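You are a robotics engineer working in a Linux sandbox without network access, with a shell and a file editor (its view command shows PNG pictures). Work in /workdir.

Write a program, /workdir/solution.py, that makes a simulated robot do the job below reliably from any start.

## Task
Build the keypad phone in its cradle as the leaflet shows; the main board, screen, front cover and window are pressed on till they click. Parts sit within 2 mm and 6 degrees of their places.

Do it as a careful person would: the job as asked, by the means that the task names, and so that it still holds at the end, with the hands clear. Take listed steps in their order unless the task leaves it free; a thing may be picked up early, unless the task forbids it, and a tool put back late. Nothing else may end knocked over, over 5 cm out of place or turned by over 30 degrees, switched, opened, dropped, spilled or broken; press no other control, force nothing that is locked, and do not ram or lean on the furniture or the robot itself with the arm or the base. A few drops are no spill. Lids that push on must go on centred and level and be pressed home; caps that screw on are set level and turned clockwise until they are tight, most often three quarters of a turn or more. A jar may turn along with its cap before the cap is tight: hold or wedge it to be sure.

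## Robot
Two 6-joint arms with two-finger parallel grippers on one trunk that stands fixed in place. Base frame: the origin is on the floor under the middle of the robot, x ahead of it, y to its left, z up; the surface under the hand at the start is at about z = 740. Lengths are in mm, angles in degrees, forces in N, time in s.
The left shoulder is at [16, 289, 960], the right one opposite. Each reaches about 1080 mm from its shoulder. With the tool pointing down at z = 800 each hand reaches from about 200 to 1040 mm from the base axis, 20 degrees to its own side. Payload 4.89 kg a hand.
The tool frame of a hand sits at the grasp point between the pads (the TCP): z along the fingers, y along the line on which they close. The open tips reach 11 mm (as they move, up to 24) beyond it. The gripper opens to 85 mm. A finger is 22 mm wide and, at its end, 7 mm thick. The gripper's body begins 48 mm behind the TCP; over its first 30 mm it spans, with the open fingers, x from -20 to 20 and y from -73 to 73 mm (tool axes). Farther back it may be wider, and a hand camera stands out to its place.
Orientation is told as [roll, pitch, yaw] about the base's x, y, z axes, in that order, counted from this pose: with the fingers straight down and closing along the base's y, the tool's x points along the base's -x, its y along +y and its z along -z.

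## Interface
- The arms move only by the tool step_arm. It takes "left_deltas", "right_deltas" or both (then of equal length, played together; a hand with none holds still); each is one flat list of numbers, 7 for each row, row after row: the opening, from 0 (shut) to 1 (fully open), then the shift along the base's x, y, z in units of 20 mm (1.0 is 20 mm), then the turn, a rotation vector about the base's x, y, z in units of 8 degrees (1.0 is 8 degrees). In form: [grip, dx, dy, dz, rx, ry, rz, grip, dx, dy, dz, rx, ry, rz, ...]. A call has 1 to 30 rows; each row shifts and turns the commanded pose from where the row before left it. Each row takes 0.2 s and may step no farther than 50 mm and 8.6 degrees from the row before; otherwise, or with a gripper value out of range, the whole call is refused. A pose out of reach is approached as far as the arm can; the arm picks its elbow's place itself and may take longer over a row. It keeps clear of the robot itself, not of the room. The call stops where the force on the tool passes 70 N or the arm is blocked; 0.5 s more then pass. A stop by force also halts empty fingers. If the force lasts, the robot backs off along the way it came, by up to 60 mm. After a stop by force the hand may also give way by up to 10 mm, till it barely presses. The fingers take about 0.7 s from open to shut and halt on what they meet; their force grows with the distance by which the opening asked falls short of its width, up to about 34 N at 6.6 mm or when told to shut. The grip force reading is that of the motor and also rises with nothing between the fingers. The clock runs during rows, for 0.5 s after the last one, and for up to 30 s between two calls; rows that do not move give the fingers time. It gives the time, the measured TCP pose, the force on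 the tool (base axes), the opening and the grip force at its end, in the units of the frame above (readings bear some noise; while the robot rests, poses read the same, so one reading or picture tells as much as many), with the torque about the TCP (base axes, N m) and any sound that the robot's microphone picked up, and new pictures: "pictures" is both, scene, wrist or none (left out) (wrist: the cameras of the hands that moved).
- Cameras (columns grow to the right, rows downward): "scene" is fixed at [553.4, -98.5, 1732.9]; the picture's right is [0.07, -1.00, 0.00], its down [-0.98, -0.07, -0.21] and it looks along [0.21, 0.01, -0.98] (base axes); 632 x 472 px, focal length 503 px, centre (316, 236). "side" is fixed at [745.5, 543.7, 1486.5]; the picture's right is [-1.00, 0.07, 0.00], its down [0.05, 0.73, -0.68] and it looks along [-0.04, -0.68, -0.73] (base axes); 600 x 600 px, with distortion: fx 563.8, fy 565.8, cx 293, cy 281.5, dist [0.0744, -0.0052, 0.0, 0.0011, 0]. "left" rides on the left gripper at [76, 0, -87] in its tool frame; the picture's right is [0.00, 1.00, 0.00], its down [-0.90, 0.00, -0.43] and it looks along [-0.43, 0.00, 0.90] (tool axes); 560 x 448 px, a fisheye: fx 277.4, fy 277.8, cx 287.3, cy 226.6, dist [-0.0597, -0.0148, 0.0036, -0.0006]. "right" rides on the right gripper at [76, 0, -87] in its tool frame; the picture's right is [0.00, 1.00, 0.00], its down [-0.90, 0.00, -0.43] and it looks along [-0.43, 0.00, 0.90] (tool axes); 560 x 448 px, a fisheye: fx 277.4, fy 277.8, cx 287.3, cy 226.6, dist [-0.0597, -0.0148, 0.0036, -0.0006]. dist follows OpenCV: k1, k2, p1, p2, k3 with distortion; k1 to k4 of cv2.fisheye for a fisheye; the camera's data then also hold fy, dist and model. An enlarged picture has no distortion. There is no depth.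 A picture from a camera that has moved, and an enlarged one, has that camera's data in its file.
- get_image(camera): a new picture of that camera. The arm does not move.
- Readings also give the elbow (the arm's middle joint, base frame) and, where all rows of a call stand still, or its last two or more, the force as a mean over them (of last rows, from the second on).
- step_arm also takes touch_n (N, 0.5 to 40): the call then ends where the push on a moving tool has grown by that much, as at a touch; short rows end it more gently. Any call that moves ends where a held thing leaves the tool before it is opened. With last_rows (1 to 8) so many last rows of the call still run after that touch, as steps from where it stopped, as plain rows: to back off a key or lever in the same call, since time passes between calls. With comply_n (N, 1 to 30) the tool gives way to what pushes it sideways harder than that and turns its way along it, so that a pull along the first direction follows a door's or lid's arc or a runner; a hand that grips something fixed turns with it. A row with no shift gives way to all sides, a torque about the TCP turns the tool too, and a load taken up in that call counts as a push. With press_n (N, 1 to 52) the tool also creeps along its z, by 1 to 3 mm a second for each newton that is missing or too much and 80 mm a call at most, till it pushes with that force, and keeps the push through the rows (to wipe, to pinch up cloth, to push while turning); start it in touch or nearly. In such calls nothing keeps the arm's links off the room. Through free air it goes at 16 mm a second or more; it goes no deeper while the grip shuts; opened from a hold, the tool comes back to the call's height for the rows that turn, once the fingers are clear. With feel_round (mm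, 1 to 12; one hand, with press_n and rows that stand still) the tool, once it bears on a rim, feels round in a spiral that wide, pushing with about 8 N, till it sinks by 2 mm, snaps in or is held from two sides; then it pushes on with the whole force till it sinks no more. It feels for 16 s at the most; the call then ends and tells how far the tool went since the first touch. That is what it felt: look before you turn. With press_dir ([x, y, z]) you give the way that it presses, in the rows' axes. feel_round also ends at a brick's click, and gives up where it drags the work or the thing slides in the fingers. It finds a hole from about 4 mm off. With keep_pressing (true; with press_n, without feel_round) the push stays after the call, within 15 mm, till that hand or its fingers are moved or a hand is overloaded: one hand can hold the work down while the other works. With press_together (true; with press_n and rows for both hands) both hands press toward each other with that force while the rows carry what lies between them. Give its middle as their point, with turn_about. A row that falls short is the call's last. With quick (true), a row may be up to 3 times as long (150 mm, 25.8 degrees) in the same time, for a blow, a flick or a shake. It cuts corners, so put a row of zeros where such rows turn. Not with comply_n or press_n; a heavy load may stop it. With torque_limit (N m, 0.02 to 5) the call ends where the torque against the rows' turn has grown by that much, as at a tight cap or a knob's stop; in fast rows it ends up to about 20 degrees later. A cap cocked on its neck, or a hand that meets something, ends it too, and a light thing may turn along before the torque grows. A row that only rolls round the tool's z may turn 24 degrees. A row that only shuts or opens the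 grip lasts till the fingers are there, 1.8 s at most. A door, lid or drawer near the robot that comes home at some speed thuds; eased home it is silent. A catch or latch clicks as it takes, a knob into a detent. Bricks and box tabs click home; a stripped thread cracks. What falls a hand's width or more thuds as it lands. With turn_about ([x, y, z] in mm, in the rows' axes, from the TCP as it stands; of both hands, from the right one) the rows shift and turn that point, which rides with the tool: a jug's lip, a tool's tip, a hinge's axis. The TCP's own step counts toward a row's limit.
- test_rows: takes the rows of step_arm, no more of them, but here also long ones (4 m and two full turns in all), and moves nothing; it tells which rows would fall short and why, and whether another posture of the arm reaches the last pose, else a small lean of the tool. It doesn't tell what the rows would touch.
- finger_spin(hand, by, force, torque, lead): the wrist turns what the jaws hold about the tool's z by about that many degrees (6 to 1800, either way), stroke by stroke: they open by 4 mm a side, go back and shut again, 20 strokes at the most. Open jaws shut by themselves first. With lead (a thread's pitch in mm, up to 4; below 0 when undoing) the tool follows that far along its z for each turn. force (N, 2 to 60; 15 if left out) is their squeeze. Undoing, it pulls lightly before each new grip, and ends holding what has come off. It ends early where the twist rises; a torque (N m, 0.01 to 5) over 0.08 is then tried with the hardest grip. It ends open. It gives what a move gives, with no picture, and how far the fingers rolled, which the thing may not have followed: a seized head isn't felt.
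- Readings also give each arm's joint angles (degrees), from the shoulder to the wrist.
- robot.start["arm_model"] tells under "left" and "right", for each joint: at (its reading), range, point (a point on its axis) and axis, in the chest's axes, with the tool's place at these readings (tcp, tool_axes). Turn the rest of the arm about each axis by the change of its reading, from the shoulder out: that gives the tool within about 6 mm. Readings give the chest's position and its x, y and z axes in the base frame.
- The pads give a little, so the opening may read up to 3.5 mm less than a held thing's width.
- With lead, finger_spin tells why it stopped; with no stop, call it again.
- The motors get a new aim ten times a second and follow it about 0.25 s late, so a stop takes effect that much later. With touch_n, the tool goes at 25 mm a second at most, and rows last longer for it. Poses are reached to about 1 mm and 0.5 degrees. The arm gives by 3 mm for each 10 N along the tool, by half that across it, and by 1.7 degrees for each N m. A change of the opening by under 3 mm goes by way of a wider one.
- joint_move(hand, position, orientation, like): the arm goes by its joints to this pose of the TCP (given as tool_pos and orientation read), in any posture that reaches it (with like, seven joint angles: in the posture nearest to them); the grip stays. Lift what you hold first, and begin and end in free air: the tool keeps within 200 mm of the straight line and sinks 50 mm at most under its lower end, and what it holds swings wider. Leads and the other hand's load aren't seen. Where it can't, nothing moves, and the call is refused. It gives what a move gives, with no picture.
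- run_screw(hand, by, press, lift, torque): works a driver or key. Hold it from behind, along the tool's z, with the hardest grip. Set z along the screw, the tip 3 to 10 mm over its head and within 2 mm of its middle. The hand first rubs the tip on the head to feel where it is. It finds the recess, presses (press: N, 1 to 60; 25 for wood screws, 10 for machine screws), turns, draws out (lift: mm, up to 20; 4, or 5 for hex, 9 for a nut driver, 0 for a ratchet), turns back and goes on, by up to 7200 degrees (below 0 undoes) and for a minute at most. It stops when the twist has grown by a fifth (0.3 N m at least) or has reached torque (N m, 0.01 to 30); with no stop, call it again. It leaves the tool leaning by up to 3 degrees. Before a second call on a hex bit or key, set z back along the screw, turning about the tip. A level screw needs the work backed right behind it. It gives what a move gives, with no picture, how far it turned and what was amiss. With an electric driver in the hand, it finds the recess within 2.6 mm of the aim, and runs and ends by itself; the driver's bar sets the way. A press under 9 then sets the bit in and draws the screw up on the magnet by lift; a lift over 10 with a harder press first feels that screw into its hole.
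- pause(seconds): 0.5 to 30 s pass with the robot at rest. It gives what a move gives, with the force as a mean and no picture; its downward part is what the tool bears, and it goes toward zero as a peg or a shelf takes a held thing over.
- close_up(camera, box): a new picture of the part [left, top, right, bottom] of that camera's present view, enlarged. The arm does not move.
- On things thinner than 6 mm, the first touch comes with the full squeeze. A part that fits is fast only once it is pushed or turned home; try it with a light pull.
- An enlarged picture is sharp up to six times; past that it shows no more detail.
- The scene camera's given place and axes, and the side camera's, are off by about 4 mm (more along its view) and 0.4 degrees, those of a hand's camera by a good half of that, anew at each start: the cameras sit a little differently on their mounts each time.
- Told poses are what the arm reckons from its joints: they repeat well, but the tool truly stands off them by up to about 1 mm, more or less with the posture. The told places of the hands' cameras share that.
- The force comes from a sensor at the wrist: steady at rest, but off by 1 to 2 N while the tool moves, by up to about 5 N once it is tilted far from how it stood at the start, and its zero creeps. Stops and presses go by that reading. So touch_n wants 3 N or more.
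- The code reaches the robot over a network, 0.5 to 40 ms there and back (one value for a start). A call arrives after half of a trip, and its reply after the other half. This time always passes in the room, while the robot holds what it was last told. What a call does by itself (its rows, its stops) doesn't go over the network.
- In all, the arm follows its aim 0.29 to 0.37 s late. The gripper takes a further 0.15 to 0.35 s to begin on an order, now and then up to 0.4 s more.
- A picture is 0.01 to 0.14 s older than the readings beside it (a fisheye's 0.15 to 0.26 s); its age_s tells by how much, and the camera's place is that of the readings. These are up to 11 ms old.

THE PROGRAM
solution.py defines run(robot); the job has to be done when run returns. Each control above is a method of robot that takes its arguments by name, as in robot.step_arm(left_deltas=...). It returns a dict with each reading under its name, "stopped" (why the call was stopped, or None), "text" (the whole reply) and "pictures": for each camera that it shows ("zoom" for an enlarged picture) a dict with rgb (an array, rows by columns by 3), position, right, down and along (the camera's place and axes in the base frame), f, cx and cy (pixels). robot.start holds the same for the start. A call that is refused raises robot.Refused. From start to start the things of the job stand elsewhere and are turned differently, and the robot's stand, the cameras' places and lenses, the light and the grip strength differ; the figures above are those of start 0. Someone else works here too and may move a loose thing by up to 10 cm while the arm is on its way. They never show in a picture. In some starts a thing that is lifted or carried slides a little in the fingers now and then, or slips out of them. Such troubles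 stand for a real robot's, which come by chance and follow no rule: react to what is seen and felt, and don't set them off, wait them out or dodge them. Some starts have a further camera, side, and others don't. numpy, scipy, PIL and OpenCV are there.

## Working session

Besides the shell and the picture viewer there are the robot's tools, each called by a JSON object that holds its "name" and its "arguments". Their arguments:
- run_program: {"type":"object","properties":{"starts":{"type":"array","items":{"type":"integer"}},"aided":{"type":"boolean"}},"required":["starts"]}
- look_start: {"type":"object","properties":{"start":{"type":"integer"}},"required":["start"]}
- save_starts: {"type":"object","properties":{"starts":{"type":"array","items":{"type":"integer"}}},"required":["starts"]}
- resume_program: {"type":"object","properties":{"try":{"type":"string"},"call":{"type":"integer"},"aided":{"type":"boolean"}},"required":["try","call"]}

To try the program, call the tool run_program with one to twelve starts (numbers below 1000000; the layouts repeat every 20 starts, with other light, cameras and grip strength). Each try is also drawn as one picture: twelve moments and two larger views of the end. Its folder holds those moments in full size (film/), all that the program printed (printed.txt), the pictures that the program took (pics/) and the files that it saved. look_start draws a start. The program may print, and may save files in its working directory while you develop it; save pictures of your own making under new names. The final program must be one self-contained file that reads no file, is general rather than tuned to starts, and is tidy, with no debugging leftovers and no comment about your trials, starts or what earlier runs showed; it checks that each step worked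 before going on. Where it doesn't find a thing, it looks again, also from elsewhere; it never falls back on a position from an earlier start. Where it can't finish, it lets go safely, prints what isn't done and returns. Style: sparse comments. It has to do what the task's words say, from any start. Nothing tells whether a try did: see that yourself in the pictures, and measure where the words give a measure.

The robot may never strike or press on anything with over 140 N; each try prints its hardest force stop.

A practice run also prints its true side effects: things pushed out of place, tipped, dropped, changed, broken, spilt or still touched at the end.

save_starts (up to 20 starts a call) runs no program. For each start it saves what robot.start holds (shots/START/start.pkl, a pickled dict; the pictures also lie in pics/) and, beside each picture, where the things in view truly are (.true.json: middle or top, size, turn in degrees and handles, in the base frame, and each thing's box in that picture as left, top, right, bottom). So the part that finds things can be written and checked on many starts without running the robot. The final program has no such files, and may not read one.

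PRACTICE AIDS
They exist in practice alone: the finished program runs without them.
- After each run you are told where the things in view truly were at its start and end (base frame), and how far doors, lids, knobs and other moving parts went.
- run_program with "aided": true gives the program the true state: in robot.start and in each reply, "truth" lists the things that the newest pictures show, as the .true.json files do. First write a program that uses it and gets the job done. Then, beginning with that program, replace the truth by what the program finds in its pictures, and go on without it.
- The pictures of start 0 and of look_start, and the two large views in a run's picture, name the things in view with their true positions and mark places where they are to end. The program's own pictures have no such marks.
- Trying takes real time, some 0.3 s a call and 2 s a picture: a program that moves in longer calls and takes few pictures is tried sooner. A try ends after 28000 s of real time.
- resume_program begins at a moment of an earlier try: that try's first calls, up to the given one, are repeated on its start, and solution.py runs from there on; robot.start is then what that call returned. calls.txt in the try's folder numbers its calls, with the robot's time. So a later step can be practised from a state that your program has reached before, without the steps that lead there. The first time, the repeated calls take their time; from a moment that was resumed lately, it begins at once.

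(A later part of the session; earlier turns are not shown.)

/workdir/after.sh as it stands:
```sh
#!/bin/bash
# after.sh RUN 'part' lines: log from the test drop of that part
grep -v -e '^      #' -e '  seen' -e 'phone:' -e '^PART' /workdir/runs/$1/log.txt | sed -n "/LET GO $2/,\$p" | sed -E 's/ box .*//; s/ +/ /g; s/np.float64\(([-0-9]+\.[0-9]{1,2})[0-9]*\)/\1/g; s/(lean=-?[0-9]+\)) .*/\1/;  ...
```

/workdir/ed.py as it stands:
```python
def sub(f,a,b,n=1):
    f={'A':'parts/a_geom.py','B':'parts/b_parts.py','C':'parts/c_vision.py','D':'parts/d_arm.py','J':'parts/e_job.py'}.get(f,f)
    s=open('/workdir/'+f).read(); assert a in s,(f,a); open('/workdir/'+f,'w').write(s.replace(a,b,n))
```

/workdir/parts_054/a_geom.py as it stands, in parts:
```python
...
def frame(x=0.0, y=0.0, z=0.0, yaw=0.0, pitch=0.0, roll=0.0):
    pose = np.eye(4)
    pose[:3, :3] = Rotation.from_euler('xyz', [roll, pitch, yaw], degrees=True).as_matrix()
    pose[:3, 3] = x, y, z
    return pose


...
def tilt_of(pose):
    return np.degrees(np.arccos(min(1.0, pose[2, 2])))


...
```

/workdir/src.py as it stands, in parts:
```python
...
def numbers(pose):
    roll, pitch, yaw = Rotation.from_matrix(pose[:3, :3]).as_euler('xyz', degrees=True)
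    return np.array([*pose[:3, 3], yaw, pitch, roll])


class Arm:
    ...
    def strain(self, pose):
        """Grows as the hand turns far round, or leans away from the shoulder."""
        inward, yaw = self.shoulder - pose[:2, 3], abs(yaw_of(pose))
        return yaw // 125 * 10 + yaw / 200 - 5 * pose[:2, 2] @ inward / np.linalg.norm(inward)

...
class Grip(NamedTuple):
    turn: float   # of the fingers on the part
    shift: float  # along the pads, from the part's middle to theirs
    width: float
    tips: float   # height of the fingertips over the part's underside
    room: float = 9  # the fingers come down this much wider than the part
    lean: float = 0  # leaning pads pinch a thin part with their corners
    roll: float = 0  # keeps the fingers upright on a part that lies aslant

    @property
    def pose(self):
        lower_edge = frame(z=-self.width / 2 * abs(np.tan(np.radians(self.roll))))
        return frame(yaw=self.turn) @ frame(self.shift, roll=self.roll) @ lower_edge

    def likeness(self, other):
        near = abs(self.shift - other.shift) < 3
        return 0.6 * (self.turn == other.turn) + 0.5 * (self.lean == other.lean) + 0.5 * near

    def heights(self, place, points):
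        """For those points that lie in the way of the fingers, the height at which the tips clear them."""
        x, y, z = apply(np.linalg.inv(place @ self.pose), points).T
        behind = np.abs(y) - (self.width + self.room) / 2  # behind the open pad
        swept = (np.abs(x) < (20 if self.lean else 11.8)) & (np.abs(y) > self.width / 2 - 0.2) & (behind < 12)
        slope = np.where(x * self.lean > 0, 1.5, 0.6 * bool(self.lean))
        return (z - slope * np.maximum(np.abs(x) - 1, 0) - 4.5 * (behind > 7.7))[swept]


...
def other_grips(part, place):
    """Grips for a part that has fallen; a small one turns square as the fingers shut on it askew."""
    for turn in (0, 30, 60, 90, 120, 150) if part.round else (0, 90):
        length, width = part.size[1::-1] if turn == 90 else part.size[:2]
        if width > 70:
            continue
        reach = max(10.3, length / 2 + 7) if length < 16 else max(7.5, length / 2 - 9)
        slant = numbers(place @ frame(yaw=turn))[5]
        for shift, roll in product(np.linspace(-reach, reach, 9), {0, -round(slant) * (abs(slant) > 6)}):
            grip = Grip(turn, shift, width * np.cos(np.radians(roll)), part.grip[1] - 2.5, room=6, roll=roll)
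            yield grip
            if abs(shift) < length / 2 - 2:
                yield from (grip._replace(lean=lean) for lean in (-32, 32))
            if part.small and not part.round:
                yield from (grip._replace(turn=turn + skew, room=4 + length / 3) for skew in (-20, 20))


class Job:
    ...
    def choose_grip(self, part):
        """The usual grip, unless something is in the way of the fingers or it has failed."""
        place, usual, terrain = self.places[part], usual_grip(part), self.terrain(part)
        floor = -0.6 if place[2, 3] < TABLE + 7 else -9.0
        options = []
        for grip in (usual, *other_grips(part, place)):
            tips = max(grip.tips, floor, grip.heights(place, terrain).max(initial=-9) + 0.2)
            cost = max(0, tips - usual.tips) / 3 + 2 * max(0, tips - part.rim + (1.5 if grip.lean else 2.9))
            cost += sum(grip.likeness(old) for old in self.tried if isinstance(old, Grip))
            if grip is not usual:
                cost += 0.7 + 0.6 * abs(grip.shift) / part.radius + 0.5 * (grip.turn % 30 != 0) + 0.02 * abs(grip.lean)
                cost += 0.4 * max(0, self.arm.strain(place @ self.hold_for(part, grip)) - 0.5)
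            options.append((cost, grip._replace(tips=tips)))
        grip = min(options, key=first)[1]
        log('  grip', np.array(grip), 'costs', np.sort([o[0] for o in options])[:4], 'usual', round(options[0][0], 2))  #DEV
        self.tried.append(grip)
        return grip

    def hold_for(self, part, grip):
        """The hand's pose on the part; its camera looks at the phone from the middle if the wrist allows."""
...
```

View /workdir/v/a.png

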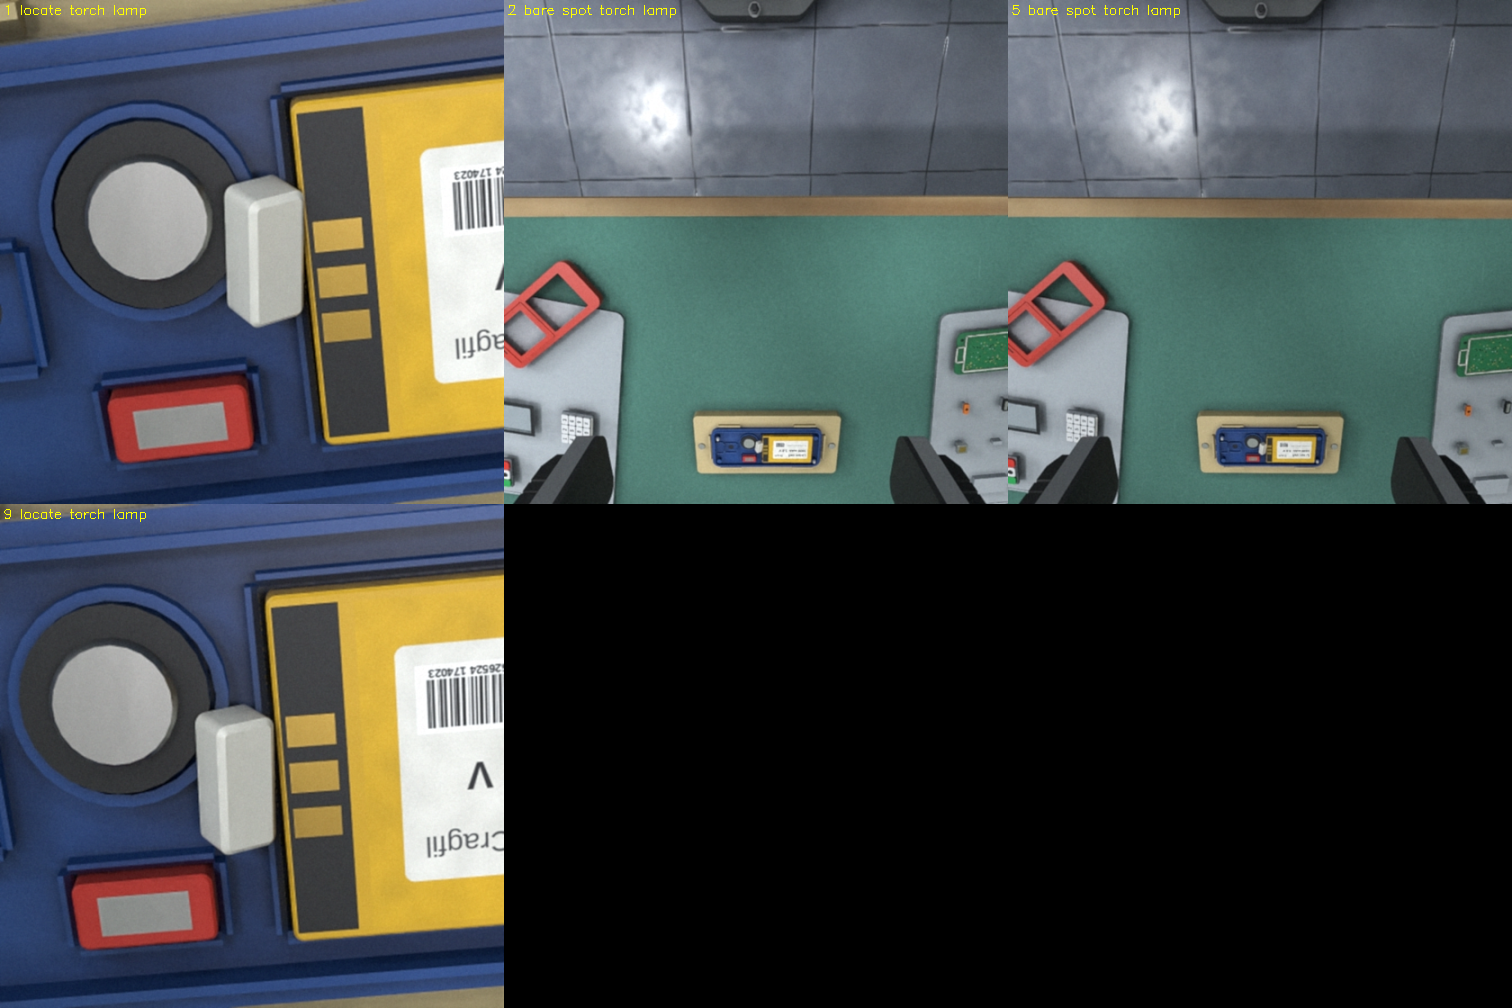

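```bash
cd /workdir && python3 - <<'EOF'
from ed import sub
sub('J', """    roll: float = 0  # keeps the fingers upright on a part that lies aslant
""", """    roll: float = 0  # roll and pitch keep the fingers upright on a part that lies aslant
    pitch: float = 0
""")
sub('J', """frame(self.shift, roll=self.roll) @ lower_edge""", """frame(self.shift, roll=self.roll) @ frame(pitch=self.pitch) @ lower_edge""")
sub('J', """        slant = numbers(place @ frame(yaw=turn))[5]
        for shift, roll in product(np.linspace(-reach, reach, 9), {0, -round(slant) * (abs(slant) > 6)}):
            grip = Grip(turn, shift, width * np.cos(np.radians(roll)), part.grip[1] - 2.5, room=6, roll=roll)
""", """        slant = numbers(place @ frame(yaw=turn))[4:].round()
        slant *= np.abs(slant) > (15, 6)
        for shift, (pitch, roll) in product(np.linspace(-reach, reach, 9), {(0, 0), (0, -slant[1]), tuple(-slant)}):
            grip = Grip(turn, shift, width * np.cos(np.radians(roll)), part.grip[1] - 2.5, 6, 0, roll, pitch)
""")
sub('J', """                cost += 0.4 * max(0, self.arm.strain(place @ self.hold_for(part, grip)) - 0.5)
""", """                hand = place @ self.hold_for(part, grip)
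                cost += 0.4 * max(0, self.arm.strain(hand) - 0.5) + 2 * max(0, tilt_of(hand) - 38)
""")
EOF
grep -n "^def frame" -A8 parts/a_geom.py; python3 redo.py 052_start18 'torch lamp'
```

```text
22:def frame(x=0.0, y=0.0, z=0.0, yaw=0.0, pitch=0.0, roll=0.0):
23-    pose = np.eye(4)
24-    pose[:3, :3] = Rotation.from_euler('xyz', [roll, pitch, yaw], degrees=True).as_matrix()
25-    pose[:3, 3] = x, y, z
26-    return pose
27-
28-
29-def apply(pose, points):
30-    return np.asarray(points, float) @ pose[:3, :3].T + pose[:3, 3]
052_start18 call 441 torch lamp
```

{"name": "resume_program", "arguments": {"try": "052_start18", "call": 441, "aided": true}}

```text
start 18: the program ran to its end; ended at 1167 s after 116 calls; force stops 0; side effects: none; picture: runs/056_start18/film.png
truly, at the start (base frame, mm): back shell middle [661.0, 88.0, 745.0], turned 115.0 degrees; slim battery middle [848.0, 269.0, 754.0], turned -84.0 degrees; round loudspeaker middle [784.0, 300.0, 754.0], turned -84.0 degrees; vibration motor middle [788.0, 262.0, 754.0], turned -84.0 degrees; square camera middle [792.0, 222.0, 754.0], turned -84.0 degrees; torch lamp middle [734.0, 294.0, 754.0], turned -84.0 degrees; earpiece middle [738.0, 256.0, 753.0], turned -84.0 degrees; number keypad middle [767.0, -192.0, 754.0], turned -101.0 degrees; call keypad middle [825.0, -283.0, 754.0], turned -101.0 degrees; main board middle [676.0, 249.0, 752.0], turned -84.0 degrees; small screen middle [839.0, -214.0, 753.0], turned -101.0 degrees; front cover middle [643.0, -204.0, 749.0], turned -54.0 degrees; screen window middle [753.0, -258.0, 752.0], turned -101.0 degrees; button cap middle [688.0, 465.0, 756.0], turned -90.0 degrees; charge display middle [755.0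, 435.0, 754.0], turned -90.0 degrees; small parts board middle [760.0, 259.0, 745.0], turned -84.0 degrees
truly, at the end (base frame, mm): back shell middle [790.0, 9.0, 757.0], turned -90.0 degrees; slim battery middle [790.0, 32.0, 756.0], turned -90.0 degrees; round loudspeaker middle [783.0, -10.0, 756.0], turned -42.0 degrees; vibration motor middle [804.0, -9.0, 756.0], turned 90.0 degrees; square camera middle [793.0, 222.0, 754.0], turned -84.0 degrees; torch lamp middle [793.0, 0.0, 758.0], turned 81.0 degrees; earpiece middle [738.0, 256.0, 753.0], turned -84.0 degrees; microphone middle [743.0, 217.0, 753.0], turned -84.0 degrees; number keypad middle [767.0, -192.0, 754.0], turned -101.0 degrees; call keypad middle [825.0, -283.0, 754.0], turned -101.0 degrees; main board middle [676.0, 249.0, 752.0], turned -84.0 degrees; small screen middle [839.0, -214.0, 753.0], turned -101.0 degrees; front cover middle [643.0, -204.0, 749.0], turned -54.0 degrees; screen window middle [753.0, -258.0, 752.0], turned -101.0 degrees; button cap middle [688.0, 465.0, 756.0], turned -90.0 degrees; charge display middle [755.0, 435.0, 754.0], turned -90.0 degrees
Trouble: the fingers missed the torch lamp.
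Trouble: the fingers missed the torch lamp.
Trouble: the fingers missed the torch lamp.
Trouble: the fingers missed the torch lamp.
Trouble: the torch lamp is not between the fingers.
Trouble: the fingers missed the torch lamp.
Trouble: the fingers missed the torch lamp.
Trouble: the torch lamp is not between the fingers.
Trouble: the fingers missed the torch lamp.
Trouble: the fingers missed the torch lamp.
it gave up
```

```bash
cd /workdir && ./after.sh 056_start18 'torch lamp' 56 | grep -v 'not felt' | cut -c1-130; grep -B3 'TROUBLE the fingers missed' runs/056_start18/log.txt | grep -o 'at \[.*g=[0-9.]*' | cut -c1-170 | head -20
```

```text
 LET GO torch lamp <0>
 changes [([789.2, 1.6, 754.5])]
 seek torch lamp 1.0 [788.3 0.6 753.0 -93.1 -29.2 -8.3 ] 2 <1>
 locate torch lamp 0.7 [786.9 -0.6 754.9 84.7 31.8 1.7] (4.7, 13, 6.1)
 grip [ 0 2.5 13. 2.7 6. 0 0. 32. ] costs [0.9 1.1 1.3 1.6 ] usual 23.75 <3>
 open fingers 0.4 [ 2.8 0.3 -28.6 179.8 -32.0 0.2] 
TROUBLE the fingers missed the torch lamp <4>
 locate torch lamp 0.8 [787.7 0.0 754.7 87.1 29.1 6.7 ] (6.1, 13, 4.7)
 grip [ 0 7.7 12.9 1.0 6. 0 7. 29. ] costs [2.4 2.6 4.0 4.3] usual 30.15 <6>
 open fingers 0.9 [ 9.5 0.6 -29.9 178.5 -29.1 0.3] 
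TROUBLE the fingers missed the torch lamp <7>
 locate torch lamp 0.8 [790.1 0.0 754.8 88.0 32.2 4.4 ] (6.1, 13, 4.7)
 grip [-20. 10.3 13. 0.4 6.0 0 0. 32. ] costs [3.5 3.6 4.1 4.3] usual 30.86 <9>
 open fingers 0.9 [ 10.6 0.4 -31.7 -156.5 -29.8 -12.0] 
TROUBLE the fingers missed the torch lamp <10>
 locate torch lamp 0.8 [791.3 -0.0 754.5 87.5 31.3 3.8] (6.1, 13, 4.7)
 grip [ 0 7.7 13. 0.8 6. 0 0. 31. ] costs [5.1 5.1 5.3 6.0] usual 31.25 <12>
 open fingers 0.7 [ 8.9 1.0 -30.7 178.3 -30.8 0.8] grounded
TROUBLE the fingers missed the torch lamp <13>
 locate torch lamp 0.8 [792.6 0.1 754.5 84.3 17. 6.9] (6.1, 13, 4.7)
 felt 3.5 pose [791.8 0.2 758.0 -95.7 -17. -6.9] <14>
 grip [ 90. -3.3 5.8 1.3 6. -32. 17. 0 ] costs [1.6 1.9 2.3 3.6] usual 13.98 <15>
 open fingers 0.4 [ -9.6 -0.3 -26.7 -89.1 0.3 -32.3] 
TROUBLE the torch lamp is not between the fingers <16>
 locate torch lamp 0.8 [792.8 -0.1 754.5 84.2 17.3 6.4] (6.1, 13, 4.7)
 felt 3.5 pose [792. 0.0 758.0 -95.5 -17.3 -6.5] <17>
 grip [ 90. 0 5.8 1.7 6. -32. 17. 0 ] costs [3.0 3.2 3.4 3.6] usual 14.6 <18>
 open fingers 0.5 [-13.5 -0.2 -24.8 -89.9 0 -31.8] 
TROUBLE the fingers missed the torch lamp <19>
 locate torch lamp 0.8 [792.8 -0.3 754.4 86.3 29.2 2.9] (6.1, 13, 4.7)
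 grip [-20. 10.3 13. 1.3 6.0 0 0. 29. ] costs [6.1 6.7 6.9 7.7] usual 32.57 <21>
 open fingers 0.8 [ 11.1 0.2 -31.9 -157.2 -27.3 -10.8] 
TROUBLE the fingers missed the torch lamp <22>
 locate torch lamp 0.8 [792.6 -0.4 754.7 85.1 26.4 3.1] (6.1, 13, 4.7)
 grip [ 0 0. 13. 4.4 6. 32. 0 26. ] costs [7.6 7.7 7.7 7.9] usual 29.17 <24>
 open fingers 0.0 [ -13.1 0.3 -28.1 -179.7 -57.7 -0.0] 
TROUBLE the torch lamp is not between the fingers <25>
 locate torch lamp 0.8 [792.8 -0.2 754.7 85.4 26.6 3.2] (6.1, 13, 4.7)
 grip [-20. 10.3 13. 1.1 6.0 0 0. 27. ] costs [7.7 8.2 8.5 8.9] usual 29.62 <27>
 open fingers 0.8 [ 10.0 0.3 -30.6 -157.8 -25.4 -10.1] 
TROUBLE the fingers missed the torch lamp <28>
 locate torch lamp 0.8 [792.7 -0.6 754.6 82.2 26.1 3.0] (6.1, 13, 4.7)
 grip [ 0 7.7 13. 1.1 6. 0 0. 26. ] costs [9.2 9.3 9.3 9.3] usual 30.76 <30>
 open fingers 0.7 [ 7.8 0.6 -29.6 179.8 -26.1 0.2] 
TROUBLE the fingers missed the torch lamp
at [787.2  -3.3 784.3  83.8  -0.2   1.7] err [-0.2 -0.3  1.  -0.  -0.   0.1] F [ 0.5 -0.7  1.7] o=9.5 w=11.2 g=2.3
at [787.4  -3.4 783.4  83.8  -0.2   1.7] err [-0.  -0.4  0.1 -0.  -0.   0.1] F [ 0.1 -1.2  0.6] o=19.0 w=18.9 g=0.0
at [786.7  -7.1 784.5  87.4   0.1  -0.6] err [-0.5 -0.4  1.5  0.1 -0.1 -0.3] F [-0.8 -1.   2.6] o=9.4 w=9.9 g=2.7
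at [786.7  -6.9 783.   87.4   0.1  -0.7] err [-0.5 -0.2 -0.   0.1 -0.1 -0.4] F [ 0.2 -0.4  1. ] o=18.9 w=19.2 g=0.0
at [783.5  -6.4 784.9  68.7  -0.2  -6.9] err [-0.   0.3  0.1 -0.  -0.   0.1] F [ 0.6 -0.6 -0.2] o=9.5 w=9.3 g=0.0
at [783.5  -6.4 784.9  68.7  -0.2  -6.9] err [-0.   0.3  0.1 -0.  -0.   0.1] F [ 0.9 -1.1 -0.6] o=19.0 w=19.2 g=0.0
at [792.4  -6.4 785.4  85.6   0.5   3.3] err [-0.2  0.2  1.5  0.  -0.   0. ] F [-0.5 -0.9  2.6] o=8.0 w=8.4 g=1.2
at [792.5  -6.6 783.8  85.6   0.5   3.4] err [-0.1 -0.  -0.1  0.  -0.   0.1] F [ 0.6 -0.4 -0.2] o=19.0 w=19.5 g=0.0
at [791.6   0.7 785.6  -6.9 -25.6  -0.5] err [0.  0.3 0.1 0.3 0.2 0. ] F [ 1.5 -1.   0.1] o=2.3 w=3.1 g=0.1
at [791.6   0.7 785.7  -6.9 -25.6  -0.5] err [0.  0.3 0.2 0.3 0.2 0. ] F [ 1.9 -1.5 -0.4] o=11.8 w=12.4 g=0.1
at [785.6  -7.6 785.   67.4  -0.7  -7.2] err [-0.2 -0.1  0.2 -0.  -0.3 -0.1] F [-0.1 -0.8  0.1] o=9.5 w=9.6 g=0.3
at [785.6  -7.6 785.1  67.4  -0.7  -7.2] err [-0.2 -0.1  0.3 -0.  -0.3 -0.1] F [ 0.4 -1.3  0.1] o=19.0 w=19.5 g=0.0
at [785.7  -7.8 784.7  66.5  -1.1  -6.3] err [-0.3 -0.1  0.2  0.3 -0.2 -0.2] F [-0.5 -0.3  0.3] o=9.5 w=9.9 g=0.5
at [785.7  -7.8 784.7  66.5  -1.1  -6.3] err [-0.3 -0.1  0.2  0.3 -0.2 -0.2] F [ 0.5 -0.6 -0.2] o=19.0 w=19.2 g=0.1
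at [792.5  -7.4 784.8  80.8   0.4   3. ] err [-0.5  0.3  1.3  0.   0.3  0.3] F [-1.7 -0.2  2.2] o=9.5 w=10.5 g=1.2
at [793.5  -7.9 784.   80.8   0.4   3. ] err [ 0.5 -0.2  0.5  0.   0.3  0.3] F [ 0.  -0.3  0.2] o=19.0 w=19.5 g=0.1
```

```bash
cd /workdir && python3 - <<'EOF'
from ed import sub
sub('J', """    roll: float = 0  # roll and pitch keep the fingers upright on a part that lies aslant
    pitch: float = 0
""", """    roll: float = 0  # keeps the fingers upright on a part that lies aslant
""")
sub('J', """frame(self.shift, roll=self.roll) @ frame(pitch=self.pitch) @ lower_edge""", """frame(self.shift, roll=self.roll) @ lower_edge""")
sub('J', """        slant = numbers(place @ frame(yaw=turn))[4:].round()
        slant *= np.abs(slant) > (15, 6)
        for shift, (pitch, roll) in product(np.linspace(-reach, reach, 9), {(0, 0), (0, -slant[1]), tuple(-slant)}):
            grip = Grip(turn, shift, width * np.cos(np.radians(roll)), part.grip[1] - 2.5, 6, 0, roll, pitch)
""", """        slant = numbers(place @ frame(yaw=turn))[5]
        for shift, roll in product(np.linspace(-reach, reach, 9), {0, -round(slant) * (abs(slant) > 6)}):
            grip = Grip(turn, shift, width * np.cos(np.radians(roll)), part.grip[1] - 2.5, room=6, roll=roll)
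""")
EOF
diff parts_054/e_job.py parts/e_job.py; python3 build.py dev; python3 -c "import solution"; cp -r parts parts_057
```

```text
61a62
>         self.lifted = set()
188c189
<         by_stand = part not in self.homes or any(other.covers(home, point) for other, home in self.homes.items())
---
>         by_stand = part not in self.lifted or any(other.covers(home, point) for other, home in self.homes.items())
247c248,250
<         if part.small and (terrain[inside(tips, (24, 17), terrain), 2] > tips[2, 3] + 0.5).any():
---
>         hemmed_in = any((terrain[inside(tips, (24, width), terrain), 2] > tips[2, 3] + height).any()
>                         for width, height in ((17, 0.5), (26, 5)))
>         if part.small and (hemmed_in or tilt_of(pose) > 25):
384c387,388
<                 cost += 0.4 * max(0, self.arm.strain(place @ self.hold_for(part, grip)) - 0.5)
---
>                 hand = place @ self.hold_for(part, grip)
>                 cost += 0.4 * max(0, self.arm.strain(hand) - 0.5) + 2 * max(0, tilt_of(hand) - 38)
426a431
>         self.lifted.add(part)
```

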